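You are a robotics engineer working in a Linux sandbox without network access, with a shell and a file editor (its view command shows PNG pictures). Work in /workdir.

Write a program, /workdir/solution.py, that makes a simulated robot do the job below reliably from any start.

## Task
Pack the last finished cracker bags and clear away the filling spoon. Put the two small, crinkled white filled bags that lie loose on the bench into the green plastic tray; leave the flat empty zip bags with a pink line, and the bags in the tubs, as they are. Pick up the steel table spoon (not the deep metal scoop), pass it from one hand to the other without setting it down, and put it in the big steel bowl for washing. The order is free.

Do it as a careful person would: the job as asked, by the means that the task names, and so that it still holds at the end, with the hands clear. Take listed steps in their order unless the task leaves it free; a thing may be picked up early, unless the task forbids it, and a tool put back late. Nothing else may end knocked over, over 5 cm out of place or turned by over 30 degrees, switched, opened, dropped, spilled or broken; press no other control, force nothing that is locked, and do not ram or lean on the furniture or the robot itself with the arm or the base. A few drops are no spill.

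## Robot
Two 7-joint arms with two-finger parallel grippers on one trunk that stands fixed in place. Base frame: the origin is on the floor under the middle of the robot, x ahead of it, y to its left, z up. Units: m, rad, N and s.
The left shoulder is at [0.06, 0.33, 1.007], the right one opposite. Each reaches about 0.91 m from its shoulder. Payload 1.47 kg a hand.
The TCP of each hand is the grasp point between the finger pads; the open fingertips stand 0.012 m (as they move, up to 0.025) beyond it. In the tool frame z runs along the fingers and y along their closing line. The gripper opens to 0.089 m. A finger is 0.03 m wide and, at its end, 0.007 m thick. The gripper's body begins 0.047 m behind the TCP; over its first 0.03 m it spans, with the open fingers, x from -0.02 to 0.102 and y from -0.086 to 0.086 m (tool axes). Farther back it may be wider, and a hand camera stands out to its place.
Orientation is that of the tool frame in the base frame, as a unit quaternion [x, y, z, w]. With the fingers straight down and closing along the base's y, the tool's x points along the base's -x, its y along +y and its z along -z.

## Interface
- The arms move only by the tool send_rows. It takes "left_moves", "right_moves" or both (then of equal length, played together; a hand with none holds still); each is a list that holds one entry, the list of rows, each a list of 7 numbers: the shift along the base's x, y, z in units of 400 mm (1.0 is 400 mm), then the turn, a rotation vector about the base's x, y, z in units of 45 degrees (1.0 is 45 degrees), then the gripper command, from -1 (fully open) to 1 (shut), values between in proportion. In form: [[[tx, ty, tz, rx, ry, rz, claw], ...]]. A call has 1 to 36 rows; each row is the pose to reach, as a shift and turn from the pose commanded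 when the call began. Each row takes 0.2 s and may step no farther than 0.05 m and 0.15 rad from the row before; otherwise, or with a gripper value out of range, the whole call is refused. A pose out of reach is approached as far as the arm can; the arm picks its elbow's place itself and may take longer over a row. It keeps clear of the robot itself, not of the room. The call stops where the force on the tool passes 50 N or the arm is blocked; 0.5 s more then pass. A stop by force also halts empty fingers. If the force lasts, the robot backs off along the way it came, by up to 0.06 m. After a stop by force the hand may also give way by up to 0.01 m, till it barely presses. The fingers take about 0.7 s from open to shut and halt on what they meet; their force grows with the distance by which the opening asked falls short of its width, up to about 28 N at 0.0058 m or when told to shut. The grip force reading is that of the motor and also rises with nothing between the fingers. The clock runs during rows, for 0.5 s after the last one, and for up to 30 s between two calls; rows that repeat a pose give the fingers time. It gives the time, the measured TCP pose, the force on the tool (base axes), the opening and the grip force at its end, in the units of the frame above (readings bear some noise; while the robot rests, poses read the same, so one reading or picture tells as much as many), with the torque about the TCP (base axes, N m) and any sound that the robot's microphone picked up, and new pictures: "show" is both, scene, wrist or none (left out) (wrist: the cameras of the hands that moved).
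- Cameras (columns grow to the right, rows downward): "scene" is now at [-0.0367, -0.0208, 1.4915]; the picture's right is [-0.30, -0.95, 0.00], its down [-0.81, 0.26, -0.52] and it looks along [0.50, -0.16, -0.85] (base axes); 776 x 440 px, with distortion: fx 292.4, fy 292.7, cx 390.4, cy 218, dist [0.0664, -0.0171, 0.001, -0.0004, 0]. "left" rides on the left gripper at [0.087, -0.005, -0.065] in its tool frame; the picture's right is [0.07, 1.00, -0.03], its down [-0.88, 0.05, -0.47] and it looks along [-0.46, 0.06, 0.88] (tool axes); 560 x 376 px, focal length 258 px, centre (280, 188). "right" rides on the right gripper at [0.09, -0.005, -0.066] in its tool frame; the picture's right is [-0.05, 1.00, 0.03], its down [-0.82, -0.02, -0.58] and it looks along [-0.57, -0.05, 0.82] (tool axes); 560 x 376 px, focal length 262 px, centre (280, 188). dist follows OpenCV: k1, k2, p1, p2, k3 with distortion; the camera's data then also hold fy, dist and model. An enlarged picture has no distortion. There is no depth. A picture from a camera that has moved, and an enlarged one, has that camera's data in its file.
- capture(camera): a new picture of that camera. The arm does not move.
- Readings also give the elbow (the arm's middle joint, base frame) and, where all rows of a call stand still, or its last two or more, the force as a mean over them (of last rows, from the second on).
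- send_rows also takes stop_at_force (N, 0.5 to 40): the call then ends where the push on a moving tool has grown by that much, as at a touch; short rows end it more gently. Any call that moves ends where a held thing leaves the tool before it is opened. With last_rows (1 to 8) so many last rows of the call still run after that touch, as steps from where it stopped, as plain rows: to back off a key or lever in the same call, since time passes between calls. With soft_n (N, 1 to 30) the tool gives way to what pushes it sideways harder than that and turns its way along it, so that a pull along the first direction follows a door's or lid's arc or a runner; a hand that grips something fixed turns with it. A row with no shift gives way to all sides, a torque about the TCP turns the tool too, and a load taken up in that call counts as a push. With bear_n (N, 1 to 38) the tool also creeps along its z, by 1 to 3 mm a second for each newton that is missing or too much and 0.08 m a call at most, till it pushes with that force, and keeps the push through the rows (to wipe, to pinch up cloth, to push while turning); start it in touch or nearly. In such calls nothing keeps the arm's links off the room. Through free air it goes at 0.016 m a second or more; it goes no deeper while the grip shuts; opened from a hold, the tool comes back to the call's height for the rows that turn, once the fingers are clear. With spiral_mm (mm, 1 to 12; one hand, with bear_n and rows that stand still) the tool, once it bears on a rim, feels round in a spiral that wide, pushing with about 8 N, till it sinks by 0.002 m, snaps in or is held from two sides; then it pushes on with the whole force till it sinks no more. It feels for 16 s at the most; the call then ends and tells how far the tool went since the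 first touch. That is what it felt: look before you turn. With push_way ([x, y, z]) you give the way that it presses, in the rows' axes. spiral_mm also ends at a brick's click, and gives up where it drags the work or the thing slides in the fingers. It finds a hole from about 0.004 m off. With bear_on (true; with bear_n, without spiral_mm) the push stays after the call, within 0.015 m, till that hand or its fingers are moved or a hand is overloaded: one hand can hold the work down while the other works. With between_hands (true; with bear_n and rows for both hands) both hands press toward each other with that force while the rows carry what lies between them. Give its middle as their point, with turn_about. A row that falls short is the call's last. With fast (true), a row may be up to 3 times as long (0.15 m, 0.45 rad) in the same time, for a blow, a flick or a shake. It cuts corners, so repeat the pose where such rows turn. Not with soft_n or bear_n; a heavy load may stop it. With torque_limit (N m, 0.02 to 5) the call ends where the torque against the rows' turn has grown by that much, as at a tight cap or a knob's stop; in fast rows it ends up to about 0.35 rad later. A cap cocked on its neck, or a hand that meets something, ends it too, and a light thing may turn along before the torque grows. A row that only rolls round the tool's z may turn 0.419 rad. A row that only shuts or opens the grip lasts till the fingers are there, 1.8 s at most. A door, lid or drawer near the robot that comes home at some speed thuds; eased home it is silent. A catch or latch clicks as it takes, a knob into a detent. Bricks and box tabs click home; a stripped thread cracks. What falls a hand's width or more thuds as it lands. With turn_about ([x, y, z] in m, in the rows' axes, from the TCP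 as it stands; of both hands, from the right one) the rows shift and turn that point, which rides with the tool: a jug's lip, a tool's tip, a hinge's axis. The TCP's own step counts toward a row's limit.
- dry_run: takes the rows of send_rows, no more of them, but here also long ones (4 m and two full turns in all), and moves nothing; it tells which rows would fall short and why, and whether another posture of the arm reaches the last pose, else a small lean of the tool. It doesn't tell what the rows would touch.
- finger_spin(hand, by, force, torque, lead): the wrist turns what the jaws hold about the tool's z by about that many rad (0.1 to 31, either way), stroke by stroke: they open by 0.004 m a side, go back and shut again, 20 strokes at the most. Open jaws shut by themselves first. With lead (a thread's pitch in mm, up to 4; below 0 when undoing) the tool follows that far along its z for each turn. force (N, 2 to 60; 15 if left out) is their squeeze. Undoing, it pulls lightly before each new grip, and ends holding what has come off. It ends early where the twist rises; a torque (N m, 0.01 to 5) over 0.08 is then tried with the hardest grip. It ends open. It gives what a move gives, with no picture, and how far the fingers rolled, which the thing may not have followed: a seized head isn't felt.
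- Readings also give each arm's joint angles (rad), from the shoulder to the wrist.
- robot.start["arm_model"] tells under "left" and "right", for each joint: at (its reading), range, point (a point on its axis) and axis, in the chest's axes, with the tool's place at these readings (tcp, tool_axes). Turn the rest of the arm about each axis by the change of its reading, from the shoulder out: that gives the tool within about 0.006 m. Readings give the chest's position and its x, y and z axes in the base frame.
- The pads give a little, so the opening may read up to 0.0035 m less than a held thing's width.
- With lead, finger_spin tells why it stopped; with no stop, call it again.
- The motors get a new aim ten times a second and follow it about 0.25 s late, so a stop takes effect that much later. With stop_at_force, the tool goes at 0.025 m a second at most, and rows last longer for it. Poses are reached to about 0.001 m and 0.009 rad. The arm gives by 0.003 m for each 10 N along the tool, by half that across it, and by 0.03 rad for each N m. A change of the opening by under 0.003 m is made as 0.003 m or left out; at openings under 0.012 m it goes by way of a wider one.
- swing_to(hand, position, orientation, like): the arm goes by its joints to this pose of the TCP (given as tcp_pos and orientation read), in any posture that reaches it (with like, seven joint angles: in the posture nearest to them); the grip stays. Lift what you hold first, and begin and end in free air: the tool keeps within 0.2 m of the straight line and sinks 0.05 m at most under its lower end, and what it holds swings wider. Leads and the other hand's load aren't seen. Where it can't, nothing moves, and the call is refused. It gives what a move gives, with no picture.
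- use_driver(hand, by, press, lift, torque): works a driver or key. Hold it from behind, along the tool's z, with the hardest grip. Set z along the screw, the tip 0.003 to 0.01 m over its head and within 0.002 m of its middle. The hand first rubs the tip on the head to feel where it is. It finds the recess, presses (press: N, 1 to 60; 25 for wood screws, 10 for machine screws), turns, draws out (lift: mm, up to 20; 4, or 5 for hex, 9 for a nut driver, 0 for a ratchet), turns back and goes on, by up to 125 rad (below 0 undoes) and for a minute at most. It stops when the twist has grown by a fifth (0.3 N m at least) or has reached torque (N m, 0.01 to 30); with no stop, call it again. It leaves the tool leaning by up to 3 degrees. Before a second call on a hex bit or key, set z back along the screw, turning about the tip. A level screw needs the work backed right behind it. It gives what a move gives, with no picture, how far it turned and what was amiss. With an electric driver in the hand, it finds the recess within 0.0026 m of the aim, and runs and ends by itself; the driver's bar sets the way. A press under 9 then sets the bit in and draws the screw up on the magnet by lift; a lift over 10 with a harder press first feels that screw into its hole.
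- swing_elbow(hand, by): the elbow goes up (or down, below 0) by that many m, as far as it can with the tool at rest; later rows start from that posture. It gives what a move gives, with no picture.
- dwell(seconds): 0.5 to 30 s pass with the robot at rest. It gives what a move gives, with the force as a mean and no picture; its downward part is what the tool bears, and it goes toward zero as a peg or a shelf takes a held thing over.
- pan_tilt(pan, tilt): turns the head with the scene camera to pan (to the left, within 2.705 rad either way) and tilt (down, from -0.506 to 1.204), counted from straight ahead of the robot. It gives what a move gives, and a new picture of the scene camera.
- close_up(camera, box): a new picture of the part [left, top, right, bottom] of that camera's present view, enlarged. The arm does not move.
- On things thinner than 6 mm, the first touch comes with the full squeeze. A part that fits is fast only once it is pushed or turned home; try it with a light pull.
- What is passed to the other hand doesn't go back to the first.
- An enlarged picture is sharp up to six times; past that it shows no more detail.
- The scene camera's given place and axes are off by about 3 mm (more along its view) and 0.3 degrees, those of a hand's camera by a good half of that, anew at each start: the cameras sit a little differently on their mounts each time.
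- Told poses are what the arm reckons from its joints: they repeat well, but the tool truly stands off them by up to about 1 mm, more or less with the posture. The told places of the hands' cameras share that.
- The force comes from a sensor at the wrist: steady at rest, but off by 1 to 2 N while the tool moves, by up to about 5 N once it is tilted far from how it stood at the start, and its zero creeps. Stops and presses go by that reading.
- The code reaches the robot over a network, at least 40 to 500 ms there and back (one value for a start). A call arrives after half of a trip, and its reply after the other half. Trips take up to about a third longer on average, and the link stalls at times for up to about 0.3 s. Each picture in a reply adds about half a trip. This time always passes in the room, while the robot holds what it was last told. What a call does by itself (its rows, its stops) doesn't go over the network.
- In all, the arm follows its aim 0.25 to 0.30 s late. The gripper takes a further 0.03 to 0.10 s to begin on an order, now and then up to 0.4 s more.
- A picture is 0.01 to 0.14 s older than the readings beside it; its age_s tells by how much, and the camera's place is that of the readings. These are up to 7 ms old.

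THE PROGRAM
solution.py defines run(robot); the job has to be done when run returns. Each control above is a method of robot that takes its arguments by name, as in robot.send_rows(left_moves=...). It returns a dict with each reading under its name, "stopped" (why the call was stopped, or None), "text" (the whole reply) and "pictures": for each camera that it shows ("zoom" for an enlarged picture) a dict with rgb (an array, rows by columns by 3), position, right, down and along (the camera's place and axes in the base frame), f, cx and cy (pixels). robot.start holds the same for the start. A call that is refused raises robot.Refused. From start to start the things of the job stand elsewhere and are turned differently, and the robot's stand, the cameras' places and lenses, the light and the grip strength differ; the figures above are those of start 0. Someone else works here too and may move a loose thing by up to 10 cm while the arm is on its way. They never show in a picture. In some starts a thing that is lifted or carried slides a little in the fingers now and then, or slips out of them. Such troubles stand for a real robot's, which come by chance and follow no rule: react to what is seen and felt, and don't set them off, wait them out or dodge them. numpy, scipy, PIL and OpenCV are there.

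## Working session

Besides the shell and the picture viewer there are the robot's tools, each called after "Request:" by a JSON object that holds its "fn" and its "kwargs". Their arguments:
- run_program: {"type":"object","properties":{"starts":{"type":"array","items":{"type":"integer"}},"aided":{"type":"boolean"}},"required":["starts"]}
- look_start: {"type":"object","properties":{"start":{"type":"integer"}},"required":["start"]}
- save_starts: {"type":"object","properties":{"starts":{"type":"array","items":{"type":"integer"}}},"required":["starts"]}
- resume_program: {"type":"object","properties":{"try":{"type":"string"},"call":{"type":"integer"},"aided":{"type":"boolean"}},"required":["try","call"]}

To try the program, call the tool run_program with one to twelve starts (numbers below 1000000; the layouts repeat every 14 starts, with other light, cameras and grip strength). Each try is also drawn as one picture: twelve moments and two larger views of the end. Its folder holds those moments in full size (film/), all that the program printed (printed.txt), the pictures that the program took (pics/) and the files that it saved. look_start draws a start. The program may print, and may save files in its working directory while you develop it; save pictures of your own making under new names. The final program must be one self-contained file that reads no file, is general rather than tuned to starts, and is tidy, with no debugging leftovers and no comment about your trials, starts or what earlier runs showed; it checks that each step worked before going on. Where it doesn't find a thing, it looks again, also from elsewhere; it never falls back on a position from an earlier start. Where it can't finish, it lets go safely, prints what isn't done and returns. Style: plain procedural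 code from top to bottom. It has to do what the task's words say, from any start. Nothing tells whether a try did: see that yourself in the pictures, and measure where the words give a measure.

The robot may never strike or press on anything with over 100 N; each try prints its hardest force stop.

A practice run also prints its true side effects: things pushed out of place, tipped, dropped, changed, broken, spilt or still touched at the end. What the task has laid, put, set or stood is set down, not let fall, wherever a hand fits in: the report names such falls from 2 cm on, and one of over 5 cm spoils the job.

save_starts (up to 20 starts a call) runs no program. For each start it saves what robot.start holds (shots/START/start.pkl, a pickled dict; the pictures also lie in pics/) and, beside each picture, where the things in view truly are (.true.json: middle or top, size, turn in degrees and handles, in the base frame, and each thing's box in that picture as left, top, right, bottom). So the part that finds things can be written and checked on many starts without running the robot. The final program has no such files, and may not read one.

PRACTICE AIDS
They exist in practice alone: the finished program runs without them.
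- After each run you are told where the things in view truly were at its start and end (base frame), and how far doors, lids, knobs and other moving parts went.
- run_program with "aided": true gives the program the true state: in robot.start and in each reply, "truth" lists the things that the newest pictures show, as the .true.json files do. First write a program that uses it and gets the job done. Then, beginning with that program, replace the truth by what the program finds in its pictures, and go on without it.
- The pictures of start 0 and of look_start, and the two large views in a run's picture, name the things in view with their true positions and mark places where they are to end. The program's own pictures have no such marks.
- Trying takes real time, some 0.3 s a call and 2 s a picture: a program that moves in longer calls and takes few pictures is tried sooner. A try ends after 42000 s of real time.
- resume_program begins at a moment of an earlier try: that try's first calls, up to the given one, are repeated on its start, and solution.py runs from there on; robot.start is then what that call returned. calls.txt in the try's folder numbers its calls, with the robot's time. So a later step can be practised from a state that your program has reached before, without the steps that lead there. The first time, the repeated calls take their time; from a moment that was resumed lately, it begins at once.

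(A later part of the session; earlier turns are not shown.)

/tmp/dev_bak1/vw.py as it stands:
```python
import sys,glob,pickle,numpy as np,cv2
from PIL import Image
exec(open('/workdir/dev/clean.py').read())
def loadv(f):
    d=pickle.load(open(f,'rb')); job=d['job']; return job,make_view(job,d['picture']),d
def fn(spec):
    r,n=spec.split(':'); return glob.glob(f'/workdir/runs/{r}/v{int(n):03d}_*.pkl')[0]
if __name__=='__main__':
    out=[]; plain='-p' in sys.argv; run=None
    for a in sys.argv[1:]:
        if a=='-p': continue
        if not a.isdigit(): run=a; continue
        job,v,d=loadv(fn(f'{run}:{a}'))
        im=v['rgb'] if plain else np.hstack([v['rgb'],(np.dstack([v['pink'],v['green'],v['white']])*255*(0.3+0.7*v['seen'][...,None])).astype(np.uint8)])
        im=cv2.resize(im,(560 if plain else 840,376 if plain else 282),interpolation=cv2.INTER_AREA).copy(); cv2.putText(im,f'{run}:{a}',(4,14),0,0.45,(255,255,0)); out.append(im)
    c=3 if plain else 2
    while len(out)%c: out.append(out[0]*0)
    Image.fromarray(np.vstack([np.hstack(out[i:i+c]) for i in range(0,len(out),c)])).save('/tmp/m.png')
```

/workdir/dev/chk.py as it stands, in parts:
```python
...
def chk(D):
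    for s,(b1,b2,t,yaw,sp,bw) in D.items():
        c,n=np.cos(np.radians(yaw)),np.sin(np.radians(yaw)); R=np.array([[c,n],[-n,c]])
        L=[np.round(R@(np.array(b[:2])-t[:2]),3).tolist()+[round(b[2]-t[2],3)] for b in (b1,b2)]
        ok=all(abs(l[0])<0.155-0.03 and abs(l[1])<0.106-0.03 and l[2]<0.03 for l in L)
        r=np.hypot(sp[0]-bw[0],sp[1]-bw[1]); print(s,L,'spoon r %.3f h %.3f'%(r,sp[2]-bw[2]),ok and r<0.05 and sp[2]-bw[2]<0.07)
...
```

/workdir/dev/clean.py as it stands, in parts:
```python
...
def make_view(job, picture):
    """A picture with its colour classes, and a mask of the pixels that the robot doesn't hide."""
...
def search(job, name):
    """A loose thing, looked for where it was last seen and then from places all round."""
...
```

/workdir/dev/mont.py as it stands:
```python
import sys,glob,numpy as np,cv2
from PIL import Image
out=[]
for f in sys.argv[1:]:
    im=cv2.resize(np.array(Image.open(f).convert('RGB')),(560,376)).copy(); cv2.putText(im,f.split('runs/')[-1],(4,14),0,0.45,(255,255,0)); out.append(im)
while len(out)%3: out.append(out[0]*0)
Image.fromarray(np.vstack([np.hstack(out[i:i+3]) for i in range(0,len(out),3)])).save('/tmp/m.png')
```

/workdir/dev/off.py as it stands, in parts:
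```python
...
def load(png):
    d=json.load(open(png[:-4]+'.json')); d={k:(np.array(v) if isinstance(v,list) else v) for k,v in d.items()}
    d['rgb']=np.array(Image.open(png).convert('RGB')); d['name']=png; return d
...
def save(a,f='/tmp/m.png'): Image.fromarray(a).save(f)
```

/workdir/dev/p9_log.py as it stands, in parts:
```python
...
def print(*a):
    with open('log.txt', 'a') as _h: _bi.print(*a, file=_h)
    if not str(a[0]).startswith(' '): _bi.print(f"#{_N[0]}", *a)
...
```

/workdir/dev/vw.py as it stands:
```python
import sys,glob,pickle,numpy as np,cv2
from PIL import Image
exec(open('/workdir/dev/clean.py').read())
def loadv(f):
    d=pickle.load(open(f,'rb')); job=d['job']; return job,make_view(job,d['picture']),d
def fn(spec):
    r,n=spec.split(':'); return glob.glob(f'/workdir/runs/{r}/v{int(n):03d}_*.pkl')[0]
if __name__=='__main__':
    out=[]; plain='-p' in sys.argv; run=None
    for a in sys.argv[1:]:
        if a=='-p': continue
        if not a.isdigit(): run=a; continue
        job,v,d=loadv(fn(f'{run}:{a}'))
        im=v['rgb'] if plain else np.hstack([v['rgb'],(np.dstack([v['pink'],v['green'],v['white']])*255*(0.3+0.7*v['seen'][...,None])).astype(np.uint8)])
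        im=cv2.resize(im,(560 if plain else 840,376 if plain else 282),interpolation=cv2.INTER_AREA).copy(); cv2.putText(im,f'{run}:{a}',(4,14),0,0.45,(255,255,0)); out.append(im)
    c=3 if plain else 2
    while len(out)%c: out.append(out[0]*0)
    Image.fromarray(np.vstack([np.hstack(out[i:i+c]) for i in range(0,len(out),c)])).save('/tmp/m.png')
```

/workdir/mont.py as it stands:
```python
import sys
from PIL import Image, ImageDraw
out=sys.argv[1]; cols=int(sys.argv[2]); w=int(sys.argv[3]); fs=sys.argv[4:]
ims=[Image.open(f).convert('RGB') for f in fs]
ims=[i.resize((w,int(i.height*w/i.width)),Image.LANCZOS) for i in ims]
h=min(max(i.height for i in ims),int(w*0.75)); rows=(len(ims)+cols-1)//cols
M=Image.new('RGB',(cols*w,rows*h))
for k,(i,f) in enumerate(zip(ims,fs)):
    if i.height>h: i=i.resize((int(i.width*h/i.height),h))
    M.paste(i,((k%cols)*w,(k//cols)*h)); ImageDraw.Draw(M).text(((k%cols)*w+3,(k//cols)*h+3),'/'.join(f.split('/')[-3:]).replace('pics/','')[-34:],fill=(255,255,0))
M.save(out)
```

View /tmp/m.png

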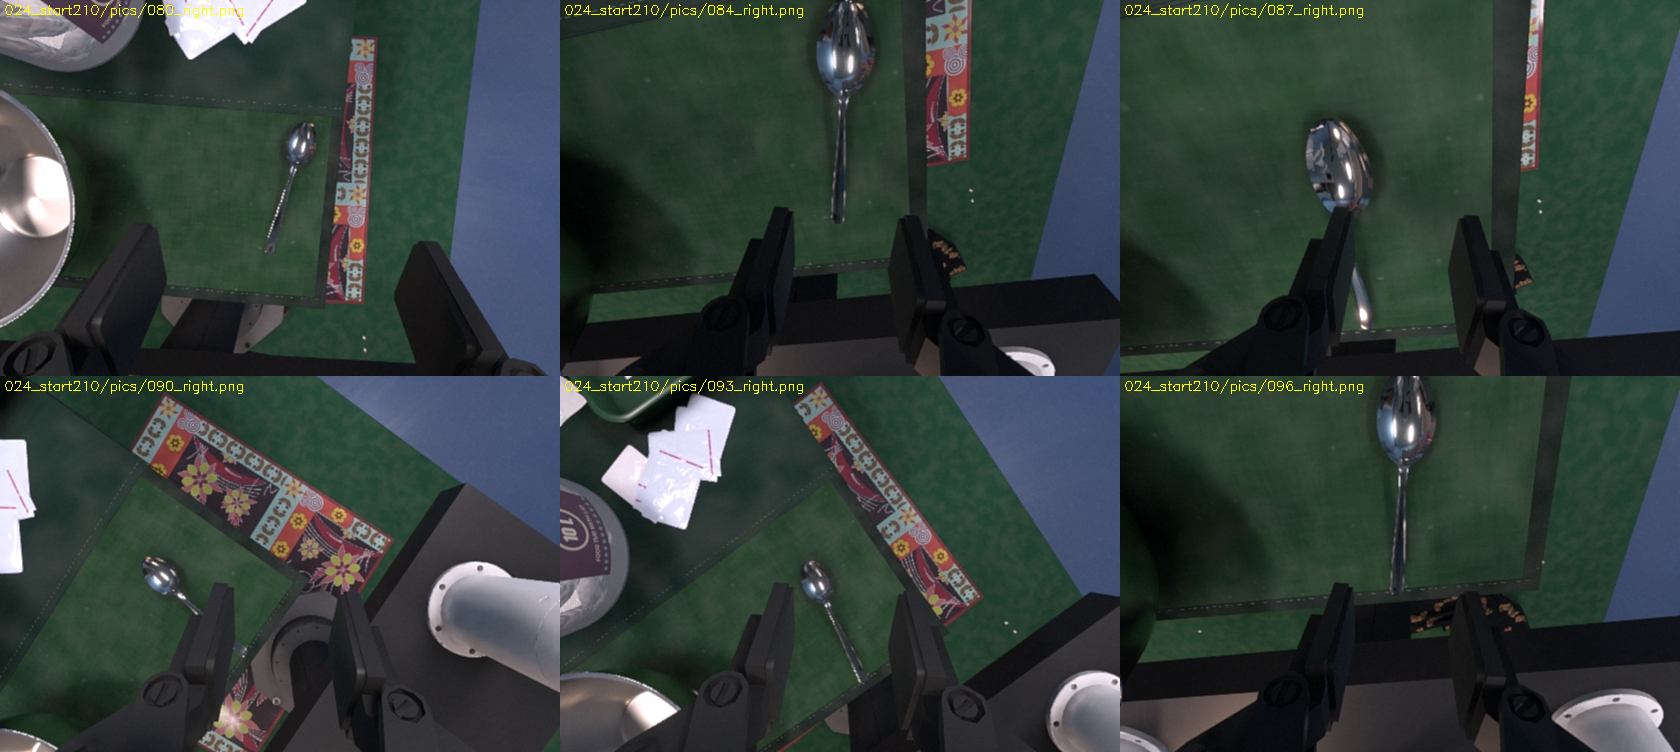

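Request:
{"fn": "run_program", "kwargs": {"starts": [212,213,214,215,216,217,218,219,220,221,222,223]}}

```text
start 212: the program ran to its end; ended at 276 s after 96 calls; force stops 0; side effects: none; picture: runs/025_start212/film.png
truly, at the start (base frame, m): fresh cracker bag middle [0.489, 0.04, 0.724], turned 5.0 degrees; green tray top [0.932, -0.165, 0.718], turned 0.0 degrees; fresh cracker bag middle [0.535, -0.133, 0.724], turned 37.0 degrees; spoon middle [0.362, -0.06, 0.723], turned -118.0 degrees; mixing bowl top [0.404, 0.254, 0.718], turned 177.0 degrees; mixed cracker bag middle [0.601, 0.12, 0.88], turned -76.0 degrees; mixed cracker bag middle [0.62, 0.187, 0.902], turned -110.0 degrees; steel mixing bowl middle [0.404, 0.254, 0.776], turned 177.0 degrees; mixed cracker bag middle [0.658, 0.128, 0.902], turned -90.0 degrees; mixed cracker bag middle [0.66, 0.096, 0.911], turned 154.0 degrees; mixed cracker bag middle [0.612, 0.18, 0.845], turned -123.0 degrees; mixed cracker bag middle [0.662, 0.186, 0.908], turned -171.0 degrees; mixed cracker bag middle [0.63, 0.156, 0.854], turned -79.0 degrees; mixed cracker bag middle [0.647, 0.059, 0.867], turned -40.0 degrees; mixed cracker bag middle [0.613, 0.107, 0.815], turned -83.0 degrees; mixed cracker bag middle [0.653, 0.14, 0.834], turned 177.0 degrees
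truly, at the end (base frame, m): fresh cracker bag middle [0.844, -0.119, 0.727]; green tray top [0.932, -0.165, 0.718], turned 0.0 degrees; fresh cracker bag middle [0.842, -0.217, 0.727]; spoon middle [0.409, 0.275, 0.762], turned -103.0 degrees; mixing bowl top [0.404, 0.253, 0.718], turned 177.0 degrees
truly, parts that move: kitchen scale tare button slides from 0 (shut) to 2 (open) mm: -0 at the start, -0 to -0 on the way, -0 at the end

start 213: the program ran to its end; ended at 341 s after 138 calls; force stops 0; side effects: none; picture: runs/025_start213/film.png
truly, at the start (base frame, m): fresh cracker bag middle [0.364, -0.172, 0.737], turned 52.0 degrees; green tray top [0.933, -0.309, 0.731], turned -177.0 degrees; fresh cracker bag middle [0.483, -0.198, 0.737], turned 85.0 degrees; spoon middle [0.352, -0.273, 0.736], turned 9.0 degrees; mixing bowl top [0.347, 0.083, 0.731], turned 99.0 degrees; mixed cracker bag middle [0.536, 0.056, 0.915], turned -115.0 degrees; mixed cracker bag middle [0.511, -0.009, 0.893], turned -81.0 degrees; mixed cracker bag middle [0.578, 0.051, 0.921], turned -176.0 degrees; mixed cracker bag middle [0.569, -0.006, 0.915], turned -95.0 degrees; mixed cracker bag middle [0.568, -0.038, 0.924], turned 150.0 degrees; mixed cracker bag middle [0.527, 0.05, 0.858], turned -128.0 degrees; mixed cracker bag middle [0.543, 0.024, 0.867], turned -83.0 degrees; mixed cracker bag middle [0.607, 0.094, 0.894], turned -172.0 degrees; steel mixing bowl middle [0.347, 0.083, 0.789], turned 99.0 degrees; mixed cracker bag middle [0.565, 0.007, 0.847], turned 173.0 degrees; mixed cracker bag middle [0.552, -0.074, 0.88], turned -45.0 degrees
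truly, at the end (base frame, m): fresh cracker bag middle [0.877, -0.264, 0.74]; green tray top [0.933, -0.309, 0.731], turned -177.0 degrees; fresh cracker bag middle [0.852, -0.367, 0.74]; spoon middle [0.36, 0.091, 0.777], turned -94.0 degrees; mixing bowl top [0.347, 0.08, 0.731], turned 98.0 degrees
truly, parts that move: kitchen scale tare button slides from 0 (shut) to 2 (open) mm: -0 at the start, -0 to -0 on the way, -0 at the end
Trouble: the bag is not where it seemed to be.

start 214: the program ran to its end; ended at 270 s after 96 calls; force stops 0; side effects: none; picture: runs/025_start214/film.png
truly, at the start (base frame, m): fresh cracker bag middle [0.338, -0.017, 0.733], turned -60.0 degrees; green tray top [0.911, -0.127, 0.727], turned -5.0 degrees; fresh cracker bag middle [0.558, -0.034, 0.733], turned 89.0 degrees; spoon middle [0.42, -0.106, 0.732], turned -180.0 degrees; mixing bowl top [0.394, 0.199, 0.727], turned 4.0 degrees; mixed cracker bag middle [0.593, 0.224, 0.911], turned -111.0 degrees; mixed cracker bag middle [0.573, 0.157, 0.888], turned -77.0 degrees; mixed cracker bag middle [0.631, 0.164, 0.911], turned -91.0 degrees; mixed cracker bag middle [0.635, 0.222, 0.917], turned -172.0 degrees; mixed cracker bag middle [0.631, 0.132, 0.92], turned 154.0 degrees; mixed cracker bag middle [0.585, 0.217, 0.854], turned -124.0 degrees; steel mixing bowl middle [0.394, 0.199, 0.785], turned 4.0 degrees; mixed cracker bag middle [0.602, 0.193, 0.863], turned -79.0 degrees; mixed cracker bag middle [0.64, 0.17, 0.892], turned 152.0 degrees; mixed cracker bag middle [0.626, 0.177, 0.843], turned 177.0 degrees; mixed cracker bag middle [0.618, 0.095, 0.876], turned -41.0 degrees
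truly, at the end (base frame, m): fresh cracker bag middle [0.851, -0.17, 0.736]; green tray top [0.911, -0.127, 0.727], turned -5.0 degrees; fresh cracker bag middle [0.825, -0.078, 0.736]; spoon middle [0.408, 0.213, 0.772], turned -137.0 degrees; mixing bowl top [0.392, 0.198, 0.727], turned 4.0 degrees; kitchen scale tare button middle [0.509, 0.498, 0.742], slid to -0.0 (shut 0.0, open 0.002); pink bowl middle [0.625, 0.497, 0.783], turned -25.0 degrees
truly, parts that move: kitchen scale tare button slides from 0 (shut) to 2 (open) mm: -0 at the start, -0 to -0 on the way, -0 at the end

start 215: the program ran to its end; ended at 234 s after 95 calls; force stops 0; side effects: none; picture: runs/025_start215/film.png
truly, at the start (base frame, m): fresh cracker bag middle [0.368, -0.048, 0.726], turned 135.0 degrees; green tray top [0.893, -0.125, 0.72], turned 0.0 degrees; fresh cracker bag middle [0.524, -0.03, 0.726], turned 90.0 degrees; spoon middle [0.392, -0.13, 0.725], turned 11.0 degrees; mixing bowl top [0.36, 0.207, 0.72], turned -5.0 degrees; mixed cracker bag middle [0.554, 0.228, 0.904], turned -109.0 degrees; mixed cracker bag middle [0.536, 0.161, 0.881], turned -76.0 degrees; mixed cracker bag middle [0.595, 0.137, 0.913], turned 155.0 degrees; mixed cracker bag middle [0.593, 0.169, 0.904], turned -90.0 degrees; mixed cracker bag middle [0.597, 0.227, 0.91], turned -170.0 degrees; mixed cracker bag middle [0.564, 0.197, 0.856], turned -78.0 degrees; mixed cracker bag middle [0.546, 0.221, 0.847], turned -122.0 degrees; steel mixing bowl middle [0.36, 0.207, 0.778], turned -5.0 degrees; mixed cracker bag middle [0.582, 0.1, 0.869], turned -40.0 degrees; mixed cracker bag middle [0.644, 0.149, 0.902], turned 4.0 degrees; mixed cracker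 bag middle [0.623, 0.152, 0.864], turned -111.0 degrees
truly, at the end (base frame, m): fresh cracker bag middle [0.803, -0.176, 0.728]; green tray top [0.893, -0.125, 0.72], turned 0.0 degrees; fresh cracker bag middle [0.808, -0.075, 0.728]; spoon middle [0.367, 0.223, 0.766], turned -119.0 degrees; mixing bowl top [0.359, 0.205, 0.72], turned -4.0 degrees; mixed cracker bag middle [0.554, 0.228, 0.904], turned -109.0 degrees; pink bowl middle [0.611, 0.535, 0.776], turned 60.0 degrees; mixed cracker bag middle [0.597, 0.227, 0.91], turned -170.0 degrees

start 216: the program ran to its end; ended at 237 s after 91 calls; force stops 0; side effects: none; picture: runs/025_start216/film.png
truly, at the start (base frame, m): fresh cracker bag middle [0.417, -0.203, 0.721], turned 17.0 degrees; green tray top [0.907, -0.269, 0.715], turned 176.0 degrees; fresh cracker bag middle [0.53, -0.255, 0.721], turned -90.0 degrees; spoon middle [0.33, -0.133, 0.72], turned -91.0 degrees; mixing bowl top [0.426, 0.15, 0.715], turned -7.0 degrees; mixed cracker bag middle [0.591, 0.055, 0.877], turned -83.0 degrees; mixed cracker bag middle [0.618, 0.12, 0.9], turned -117.0 degrees; mixed cracker bag middle [0.647, 0.024, 0.909], turned 147.0 degrees; mixed cracker bag middle [0.649, 0.056, 0.899], turned -97.0 degrees; steel mixing bowl middle [0.426, 0.15, 0.774], turned -7.0 degrees; mixed cracker bag middle [0.624, 0.088, 0.851], turned -85.0 degrees; mixed cracker bag middle [0.609, 0.114, 0.842], turned -130.0 degrees; mixed cracker bag middle [0.629, -0.011, 0.864], turned -47.0 degrees; mixed cracker bag middle [0.66, 0.113, 0.905], turned -178.0 degrees; mixed cracker bag middle [0.659, 0.061, 0.88], turned 145.0 degrees; mixed cracker bag middle [0.601, 0.041, 0.812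], turned -90.0 degrees
truly, at the end (base frame, m): fresh cracker bag middle [0.819, -0.318, 0.724]; green tray top [0.907, -0.269, 0.715], turned 176.0 degrees; fresh cracker bag middle [0.824, -0.22, 0.724]; spoon middle [0.431, 0.158, 0.761], turned -98.0 degrees; mixing bowl top [0.426, 0.147, 0.715], turned -8.0 degrees
solution.py:505: RuntimeWarning: invalid value encountered in arccos
  cost = strain(job, hand, positions, turns) + np.arccos(-sights[:, 2]) + 2 * distances + 0.3 * np.abs(lean)

start 217: the program ran to its end; ended at 263 s after 98 calls; force stops 0; side effects: none; picture: runs/025_start217/film.png
truly, at the start (base frame, m): fresh cracker bag middle [0.487, 0.094, 0.721], turned 61.0 degrees; green tray top [0.886, -0.372, 0.715], turned -34.0 degrees; fresh cracker bag middle [0.611, 0.022, 0.721], turned -127.0 degrees; spoon middle [0.445, 0.01, 0.72], turned -24.0 degrees; mixing bowl top [0.653, 0.285, 0.715], turned -38.0 degrees; mixed cracker bag middle [0.738, 0.119, 0.877], turned -118.0 degrees; mixed cracker bag middle [0.767, 0.062, 0.909], turned 113.0 degrees; mixed cracker bag middle [0.733, 0.043, 0.864], turned -81.0 degrees
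truly, at the end (base frame, m): fresh cracker bag middle [0.87, -0.3, 0.724]; green tray top [0.886, -0.372, 0.715], turned -34.0 degrees; fresh cracker bag middle [0.793, -0.364, 0.724]; spoon middle [0.647, 0.294, 0.759], turned -58.0 degrees; mixing bowl top [0.654, 0.284, 0.715], turned -38.0 degrees
truly, parts that move: kitchen scale tare button slides from 0 (shut) to 2 (open) mm: -0 at the start, -0 to -0 on the way, -0 at the end

start 218: the program ran to its end; ended at 261 s after 96 calls; force stops 0; side effects: none; picture: runs/025_start218/film.png
truly, at the start (base frame, m): fresh cracker bag middle [0.446, 0.128, 0.735], turned 64.0 degrees; green tray top [0.799, -0.337, 0.729], turned -40.0 degrees; fresh cracker bag middle [0.514, -0.15, 0.735], turned 143.0 degrees; spoon middle [0.354, 0.008, 0.734], turned 117.0 degrees; mixing bowl top [0.65, 0.266, 0.729], turned -42.0 degrees; mixed cracker bag middle [0.727, 0.094, 0.89], turned -116.0 degrees; mixed cracker bag middle [0.757, 0.038, 0.922], turned 114.0 degrees; mixed cracker bag middle [0.723, 0.018, 0.878], turned -80.0 degrees
truly, at the end (base frame, m): fresh cracker bag middle [0.771, -0.373, 0.738]; green tray top [0.799, -0.337, 0.729], turned -40.0 degrees; fresh cracker bag middle [0.758, -0.248, 0.737]; spoon middle [0.646, 0.279, 0.774], turned -82.0 degrees; mixing bowl top [0.65, 0.262, 0.729], turned -43.0 degrees
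truly, parts that move: kitchen scale tare button slides from 0 (shut) to 2 (open) mm: -0 at the start, -0 to -0 on the way, -0 at the end

start 219: the program ran to its end; ended at 284 s after 94 calls; force stops 0; side effects: none; picture: runs/025_start219/film.png
truly, at the start (base frame, m): fresh cracker bag middle [0.382, -0.052, 0.721], turned 66.0 degrees; green tray top [0.878, -0.164, 0.715], turned 3.0 degrees; fresh cracker bag middle [0.528, -0.058, 0.721], turned -88.0 degrees; spoon middle [0.394, -0.193, 0.72], turned -14.0 degrees; mixing bowl top [0.355, 0.149, 0.715], turned -8.0 degrees; mixed cracker bag middle [0.55, 0.173, 0.899], turned -107.0 degrees; mixed cracker bag middle [0.534, 0.105, 0.877], turned -74.0 degrees; mixed cracker bag middle [0.591, 0.116, 0.899], turned -88.0 degrees; mixed cracker bag middle [0.594, 0.083, 0.909], turned 157.0 degrees; mixed cracker bag middle [0.592, 0.173, 0.905], turned -168.0 degrees; mixed cracker bag middle [0.6, 0.122, 0.88], turned 155.0 degrees; mixed cracker bag middle [0.561, 0.142, 0.851], turned -76.0 degrees; mixed cracker bag middle [0.542, 0.166, 0.842], turned -120.0 degrees; mixed cracker bag middle [0.582, 0.046, 0.864], turned -37.0 degrees; mixed cracker bag middle [0.643, 0.097, 0.898], turned 6.0 degrees; mixed cracker bag middle [0.621, 0.099, 0.859], turned -109.0 degrees
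truly, at the end (base frame, m): fresh cracker bag middle [0.819, -0.219, 0.723]; green tray top [0.878, -0.164, 0.715], turned 3.0 degrees; fresh cracker bag middle [0.789, -0.119, 0.724]; spoon middle [0.368, 0.152, 0.762], turned -113.0 degrees; mixing bowl top [0.354, 0.146, 0.715], turned -9.0 degrees

start 220: the program ran to its end; ended at 328 s after 109 calls; force stops 0; side effects: none; picture: runs/025_start220/film.png
truly, at the start (base frame, m): fresh cracker bag middle [0.228, 0.648, 0.739], turned 93.0 degrees; green tray top [0.581, 0.376, 0.733], turned -41.0 degrees; fresh cracker bag middle [0.368, 0.693, 0.739], turned 72.0 degrees; spoon middle [0.178, 0.83, 0.738], turned 47.0 degrees
truly, at the end (base frame, m): fresh cracker bag middle [0.547, 0.336, 0.742]; green tray top [0.581, 0.376, 0.733], turned -41.0 degrees; fresh cracker bag middle [0.606, 0.413, 0.742]; spoon middle [0.455, 0.968, 0.778], turned 120.0 degrees; mixing bowl top [0.438, 0.989, 0.733], turned -24.0 degrees; mixed cracker bag middle [0.552, 0.681, 0.909], turned 20.0 degrees; mixed cracker bag middle [0.563, 0.663, 0.87], turned 157.0 degrees; mixed cracker bag middle [0.544, 0.751, 0.927], turned 114.0 degrees; mixed cracker bag middle [0.511, 0.732, 0.882], turned -81.0 degrees; mixed cracker bag middle [0.589, 0.728, 0.916], turned -37.0 degrees; mixed cracker bag middle [0.632, 0.656, 0.913], turned 19.0 degrees; mixed cracker bag middle [0.619, 0.705, 0.926], turned 103.0 degrees; mixed cracker bag middle [0.564, 0.777, 0.917], turned -131.0 degrees; mixed cracker bag middle [0.516, 0.808, 0.895], turned -117.0 degrees; mixed cracker bag middle [0.582, 0.707, 0.844], turned 41.0 degrees; mixed cracker bag middle [0.656, 0.747, 0.941], turned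 -42.0 degrees

start 221: the program ran to its end; ended at 292 s after 112 calls; force stops 0; side effects: none; picture: runs/025_start221/film.png
truly, at the start (base frame, m): fresh cracker bag middle [0.446, 0.579, 0.74], turned -47.0 degrees; green tray top [0.705, 0.205, 0.734], turned -39.0 degrees; fresh cracker bag middle [0.488, 0.469, 0.74], turned -45.0 degrees; spoon middle [0.286, 0.53, 0.738], turned 45.0 degrees; mixing bowl top [0.542, 0.804, 0.734], turned -52.0 degrees; mixed cracker bag middle [0.624, 0.559, 0.883], turned -79.0 degrees; mixed cracker bag middle [0.657, 0.579, 0.927], turned 115.0 degrees; mixed cracker bag middle [0.667, 0.509, 0.91], turned 21.0 degrees; mixed cracker bag middle [0.627, 0.635, 0.895], turned -115.0 degrees; mixed cracker bag middle [0.677, 0.605, 0.918], turned -130.0 degrees; mixed cracker bag middle [0.703, 0.557, 0.916], turned -36.0 degrees; mixed cracker bag middle [0.679, 0.492, 0.87], turned 159.0 degrees; mixed cracker bag middle [0.628, 0.618, 0.83], turned -122.0 degrees; mixed cracker bag middle [0.689, 0.573, 0.878], turned -151.0 degrees; mixed cracker bag middle [0.687, 0.604, 0.899], turned 113.0 degrees; mixed cracker bag middle [0.672, 0.645, 0.87], turned -118.0 degrees
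truly, at the end (base frame, m): fresh cracker bag middle [0.671, 0.17, 0.742]; green tray top [0.705, 0.205, 0.734], turned -39.0 degrees; fresh cracker bag middle [0.732, 0.239, 0.742]; spoon middle [0.56, 0.781, 0.779], turned 106.0 degrees; mixing bowl top [0.546, 0.806, 0.734], turned -51.0 degrees; mixed cracker bag middle [0.657, 0.579, 0.927], turned 115.0 degrees; mixed cracker bag middle [0.624, 0.559, 0.883], turned -79.0 degrees; mixed cracker bag middle [0.627, 0.635, 0.895], turned -115.0 degrees; mixed cracker bag middle [0.667, 0.509, 0.91], turned 21.0 degrees; mixed cracker bag middle [0.677, 0.605, 0.918], turned -130.0 degrees; mixed cracker bag middle [0.703, 0.557, 0.916], turned -36.0 degrees; mixed cracker bag middle [0.633, 0.546, 0.832], turned -63.0 degrees; mixed cracker bag middle [0.679, 0.492, 0.87], turned 159.0 degrees; mixed cracker bag middle [0.628, 0.618, 0.83], turned -122.0 degrees; mixed cracker bag middle [0.684, 0.675, 0.918], turned -149.0 degrees; mixed cracker bag middle [0.672, 0.645, 0.87], turned -118.0 degrees

start 222: the program ran to its end; ended at 272 s after 94 calls; force stops 0; side effects: none; picture: runs/025_start222/film.png
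truly, at the start (base frame, m): fresh cracker bag middle [0.388, 0.01, 0.723], turned 46.0 degrees; green tray top [0.862, -0.097, 0.717], turned 3.0 degrees; fresh cracker bag middle [0.512, -0.024, 0.723], turned 93.0 degrees; spoon middle [0.345, -0.147, 0.722], turned 168.0 degrees; mixing bowl top [0.332, 0.218, 0.717], turned 2.0 degrees; mixed cracker bag middle [0.574, 0.146, 0.911], turned 158.0 degrees; mixed cracker bag middle [0.528, 0.235, 0.902], turned -106.0 degrees; mixed cracker bag middle [0.513, 0.167, 0.879], turned -73.0 degrees; mixed cracker bag middle [0.57, 0.178, 0.902], turned -87.0 degrees; mixed cracker bag middle [0.571, 0.237, 0.907], turned -168.0 degrees; mixed cracker bag middle [0.579, 0.185, 0.882], turned 156.0 degrees; mixed cracker bag middle [0.54, 0.205, 0.853], turned -75.0 degrees; mixed cracker bag middle [0.563, 0.109, 0.866], turned -37.0 degrees; mixed cracker bag middle [0.521, 0.228, 0.845], turned -120.0 degrees; mixed cracker bag middle [0.622, 0.161, 0.9], turned 7.0 degrees; mixed cracker bag middle [0.601, 0.163, 0.862], turned -108.0 degrees
truly, at the end (base frame, m): fresh cracker bag middle [0.779, -0.149, 0.726]; green tray top [0.862, -0.097, 0.717], turned 3.0 degrees; fresh cracker bag middle [0.774, -0.05, 0.726]; spoon middle [0.344, 0.239, 0.762], turned -117.0 degrees; mixing bowl top [0.331, 0.216, 0.717], turned 3.0 degrees; kitchen scale tare button middle [0.468, 0.467, 0.733], slid to -0.0 (shut 0.0, open 0.002); mixed cracker bag middle [0.528, 0.235, 0.902], turned -106.0 degrees; pink bowl middle [0.584, 0.478, 0.774], turned -19.0 degrees; mixed cracker bag middle [0.594, 0.283, 0.88], turned -163.0 degrees; mixed cracker bag middle [0.571, 0.237, 0.907], turned -168.0 degrees
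truly, parts that move: kitchen scale tare button slides from 0 (shut) to 2 (open) mm: -0 at the start, -0 to -0 on the way, -0 at the end

start 223: the program ran to its end; ended at 328 s after 114 calls; force stops 0; side effects: none; picture: runs/025_start223/film.png
truly, at the start (base frame, m): fresh cracker bag middle [0.656, 0.099, 0.723], turned -76.0 degrees; green tray top [0.928, -0.373, 0.717], turned 142.0 degrees; fresh cracker bag middle [0.719, 0.0, 0.723], turned 43.0 degrees; spoon middle [0.51, 0.068, 0.722], turned -46.0 degrees
truly, at the end (base frame, m): fresh cracker bag middle [0.851, -0.376, 0.726]; green tray top [0.928, -0.373, 0.717], turned 142.0 degrees; fresh cracker bag middle [0.885, -0.285, 0.726]; spoon middle [0.788, 0.311, 0.763], turned -39.0 degrees
Trouble: the right hand doesn't have the spoon by its neck.
```

```bash
cd /workdir/dev && cmp clean.py ../solution.py && python - <<'E'
from chk import chk
chk({
212:([0.844,-0.119,0.727],[0.842,-0.217,0.727],[0.932,-0.165,0.718],0,[0.409,0.275,0.762],[0.404,0.253,0.718]),
213:([0.877,-0.264,0.74],[0.852,-0.367,0.74],[0.933,-0.309,0.731],-177,[0.36,0.091,0.777],[0.347,0.08,0.731]),
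214:([0.851,-0.17,0.736],[0.825,-0.078,0.736],[0.911,-0.127,0.727],-5,[0.408,0.213,0.772],[0.392,0.198,0.727]),
215:([0.803,-0.176,0.728],[0.808,-0.075,0.728],[0.893,-0.125,0.72],0,[0.367,0.223,0.766],[0.359,0.205,0.72]),
216:([0.819,-0.318,0.724],[0.824,-0.22,0.724],[0.907,-0.269,0.715],176,[0.431,0.158,0.761],[0.426,0.147,0.715]),
217:([0.87,-0.3,0.724],[0.793,-0.364,0.724],[0.886,-0.372,0.715],-34,[0.647,0.294,0.759],[0.654,0.284,0.715]),
218:([0.771,-0.373,0.738],[0.758,-0.248,0.737],[0.799,-0.337,0.729],-40,[0.646,0.279,0.774],[0.65,0.262,0.729]),
219:([0.819,-0.219,0.723],[0.789,-0.119,0.724],[0.878,-0.164,0.715],3,[0.368,0.152,0.762],[0.354,0.146,0.715]),
220:([0.547,0.336,0.742],[0.606,0.413,0.742],[0.581,0.376,0.733],-41,[0.455,0.968,0.778],[0.438,0.989,0.733]),
221:([0.671,0.17,0.742],[0.732,0.239,0.742],[0.705,0.205,0.734],-39,[0.56,0.781,0.779],[0.546,0.806,0.734]),
222:([0.779,-0.149,0.726],[0.774,-0.05,0.726],[0.862,-0.097,0.717],3,[0.344,0.239,0.762],[0.331,0.216,0.717]),
223:([0.851,-0.376,0.726],[0.885,-0.285,0.726],[0.928,-0.373,0.717],142,[0.788,0.311,0.763],[0.802,0.296,0.717])})
E
ls ../runs/025_start213/pics/*.png | xargs -n1 basename | tr '\n' ' '; echo; ls ../runs/025_start223/pics/*.png | xargs -n1 basename | tr '\n' ' '; grep -n "arccos\|arcsin\|sqrt" ../solution.py
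```

```text
212 [[-0.088, 0.046, 0.009], [-0.09, -0.052, 0.009]] spoon r 0.023 h 0.044 True
213 [[0.054, -0.048, 0.009], [0.084, 0.054, 0.009]] spoon r 0.017 h 0.046 True
214 [[-0.056, -0.048, 0.009], [-0.09, 0.041, 0.009]] spoon r 0.022 h 0.045 True
215 [[-0.09, -0.051, 0.008], [-0.085, 0.05, 0.008]] spoon r 0.020 h 0.046 True
216 [[0.084, 0.055, 0.009], [0.086, -0.043, 0.009]] spoon r 0.012 h 0.046 True
217 [[-0.054, 0.051, 0.009], [-0.082, -0.045, 0.009]] spoon r 0.012 h 0.044 True
218 [[0.002, -0.046, 0.009], [-0.089, 0.042, 0.008]] spoon r 0.017 h 0.045 True
219 [[-0.062, -0.052, 0.008], [-0.087, 0.05, 0.009]] spoon r 0.015 h 0.047 True
220 [[0.001, -0.052, 0.009], [-0.005, 0.044, 0.009]] spoon r 0.027 h 0.045 True
221 [[-0.004, -0.049, 0.008], [-0.0, 0.043, 0.008]] spoon r 0.029 h 0.045 True
222 [[-0.086, -0.048, 0.009], [-0.085, 0.052, 0.009]] spoon r 0.026 h 0.045 True
223 [[0.059, 0.05, 0.009], [0.088, -0.043, 0.009]] spoon r 0.021 h 0.046 True
000_left.png 000_right.png 000_scene.png 006_right.png 010_right.png 015_left.png 020_right.png 023_right.png 026_right.png 031_right.png 035_right.png 039_right.png 050_right.png 052_right.png 055_right.png 060_right.png 062_right.png 067_right.png 070_right.png 074_right.png 084_right.png 086_right.png 089_right.png 091_right.png 093_right.png 095_right.png 098_right.png 102_left.png 105_right.png 109_left.png 113_right.png 115_right.png 119_right.png 121_right.png 123_right.png 127_right.png 131_right.png 133_right.png 138_right.png 140_right.png 146_right.png 150_right.png 161_left.png 168_left.png 
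000_left.png 000_right.png 000_scene.png 007_right.png 010_right.png 015_left.png 018_left.png 025_right.png 027_right.png 033_right.png 036_right.png 039_right.png 050_right.png 056_left.png 063_right.png 065_right.png 070_right.png 073_right.png 076_right.png 085_right.png 089_left.png 094_right.png 096_right.png 102_right.png 108_left.png 113_right.png 115_right.png 121_right.png 125_right.png 136_left.png 142_left.png 249:    gaps.append((np.sqrt(np.abs(squares)) - other_radii).min(2))
473:                seen &= rays @ offset < np.sqrt(distance ** 2 - (1.1 * radius + 0.002) ** 2)
505:    cost = strain(job, hand, positions, turns) + np.arccos(-sights[:, 2]) + 2 * distances + 0.3 * np.abs(lean)
718:            score *= np.sqrt(np.maximum(outline_match(edges, outline, cell, part), 0))
1101:    sag = max(0.0, np.arcsin(grip[1][2, 0]))
1155:        pitches = np.linspace(np.arcsin(min(1, (early + 0.015 - to_tip[2]) / length)), np.arcsin(-to_tip[2] / length))
```

View /workdir/runs/025_start223/film.png

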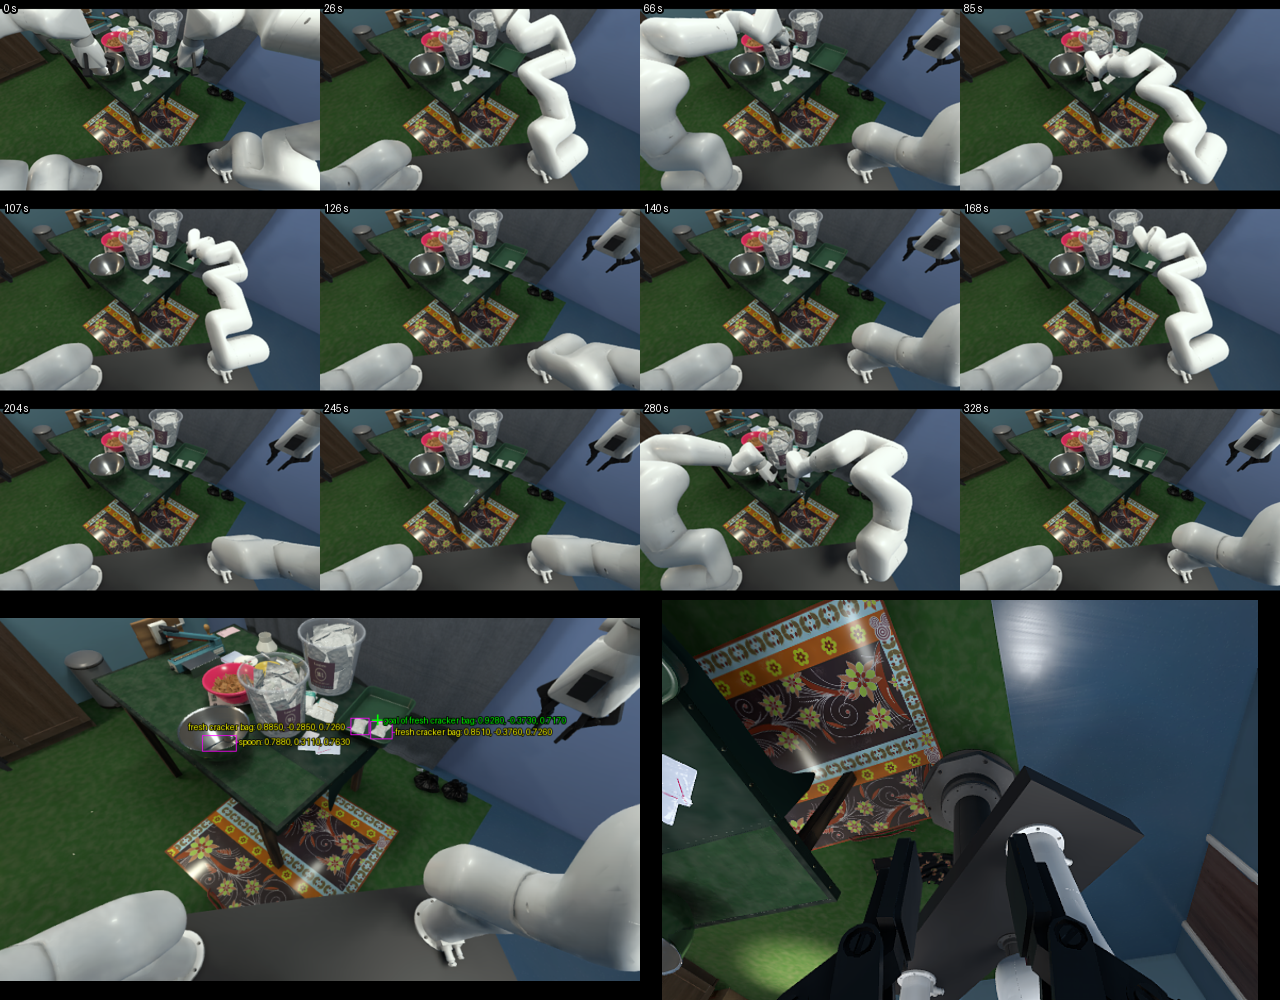

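```bash
cd /workdir/dev && python mont.py ../runs/025_start223/pics/{094_right,096_right,102_right,108_left,121_right,142_left}.png && cp /tmp/m.png /tmp/m1.png && python mont.py ../runs/025_start213/pics/{060_right,062_right,067_right,070_right,074_right,084_right,086_right,089_right,091_right,093_right,119_right,121_right,123_right,127_right,131_right}.png && python -c "
from PIL import Image
im=Image.open('/tmp/m.png'); im.resize((im.width*4//5,im.height*4//5),Image.LANCZOS).save('/tmp/m.png')"
```

```text
(no output)
```

View /tmp/m1.png

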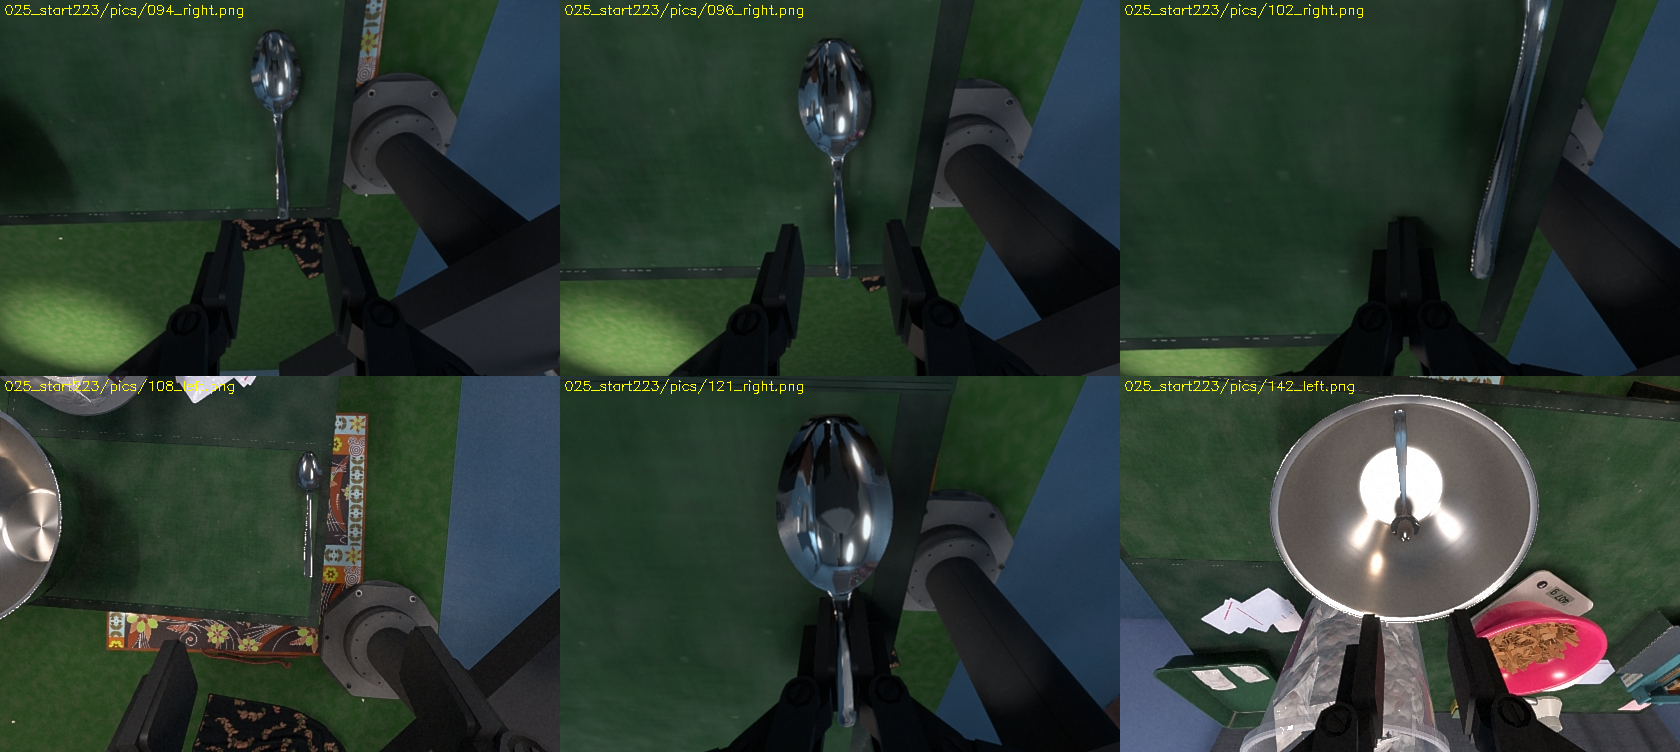

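View /tmp/m.png

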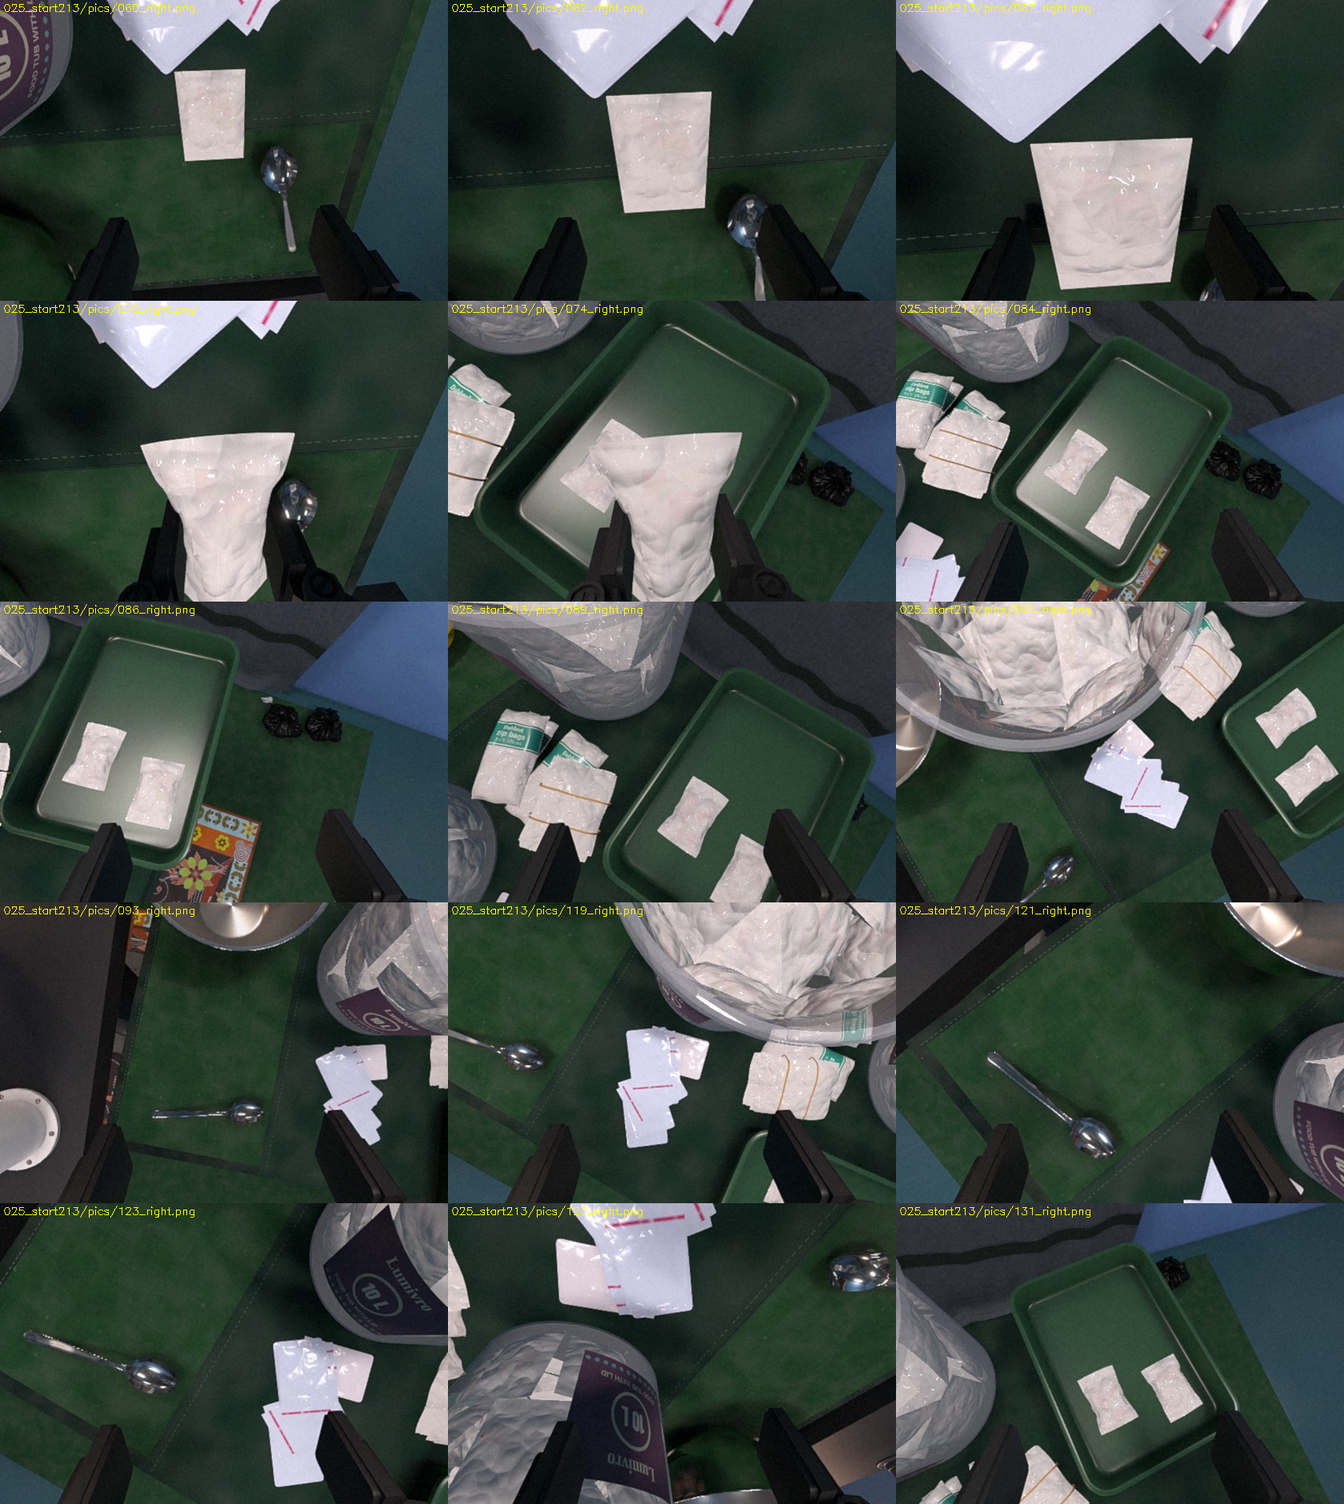

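```bash
cd /workdir/dev && export OMP_NUM_THREADS=1 OPENBLAS_NUM_THREADS=1; cat ../runs/025_start213/pics/084_right.json | head -c 600; echo; cat t12.py; cat > t17.py <<'E'
import json,re,glob
from vw import *
import vw
def jview(f):
    j=json.load(open(f+'.json')); pic={k:(np.array(v) if isinstance(v,list) else v) for k,v in j.items()}; pic['rgb']=np.array(Image.open(f+'.png').convert('RGB'))
    old=vw.balls_now; vw.balls_now=lambda job,h:(np.zeros((0,3)),np.zeros(0))
    try: return make_view({},pic)
    finally: vw.balls_now=old
E
python - <<'E'
import re,glob,numpy as np
S={'bag':[],'spoon':[]}
for f in sorted(glob.glob('/workdir/runs/0[12]*/log.txt')):
    if f.split('/')[3][:3]<'014': continue
    last=''
    for l in open(f):
        if 'capture' in l: last=l
        m=re.search(r"find_loose \S+ \('(\w+)', (.*)\)$",l)
        if m and '<aim<' in last:
            H=eval(m.group(2))
            if H: S[m.group(1)].append((H[0][2],f.split('/')[3]))
for k,v in S.items(): print(k,len(v),sorted(v)[:14])
E
```

```text
{"position": [0.8386, -0.366, 1.1323], "right": [0.5925, -0.8047, 0.037], "down": [-0.772, -0.5804, -0.2592], "along": [0.2301, 0.125, -0.9651], "f": 307.5, "cx": 280.0, "cy": 188.0, "age_s": 0.031}
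from vw import *
L=pickle.load(open('/tmp/trayviews.pkl','rb'))
TRUE={'020_69:063':1,'018_66:030':0,'018_66:054':1}
for noise in (0,3,6):
    A={0:[],1:[],2:[]}
    for f,n,job,pic in L:
        name=f.split('/')[3].replace('start','')+':'+f.split('/')[4][1:4]
        pic={**pic,'rgb':(pic['rgb']+np.random.randn(*pic['rgb'].shape)*noise).round().clip(0,255).astype(np.uint8)}
        A[TRUE.get(name,min(n,2))].append((round(len(covered_in_tray(job,make_view(job,pic)))/634,2),name))
    print(noise,A[0],'\n one',sorted(A[1])[:3],sorted(A[1])[-3:],'\n two',sorted(A[2])[:4])
bag 251 [(0.71, '023_start0'), (0.71, '023_start3'), (0.73, '023_start0'), (0.73, '023_start3'), (0.75, '023_start10'), (0.76, '023_start1'), (0.77, '023_start1'), (0.77, '023_start10'), (0.8, '023_start0'), (0.81, '023_start0'), (0.85, '023_start7'), (0.86, '018_start66'), (0.87, '020_start47'), (0.87, '020_start47')]
spoon 114 [(0.82, '022_start65'), (0.87, '020_start109'), (0.88, '022_start65'), (0.94, '018_start30'), (0.95, '018_start28'), (0.96, '022_start150'), (1.05, '020_start51'), (1.06, '015_start26'), (1.07, '018_start28'), (1.1, '020_start47'), (1.1, '022_start79'), (1.11, '015_start26'), (1.11, '015_start52'), (1.11, '022_start64')]
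```

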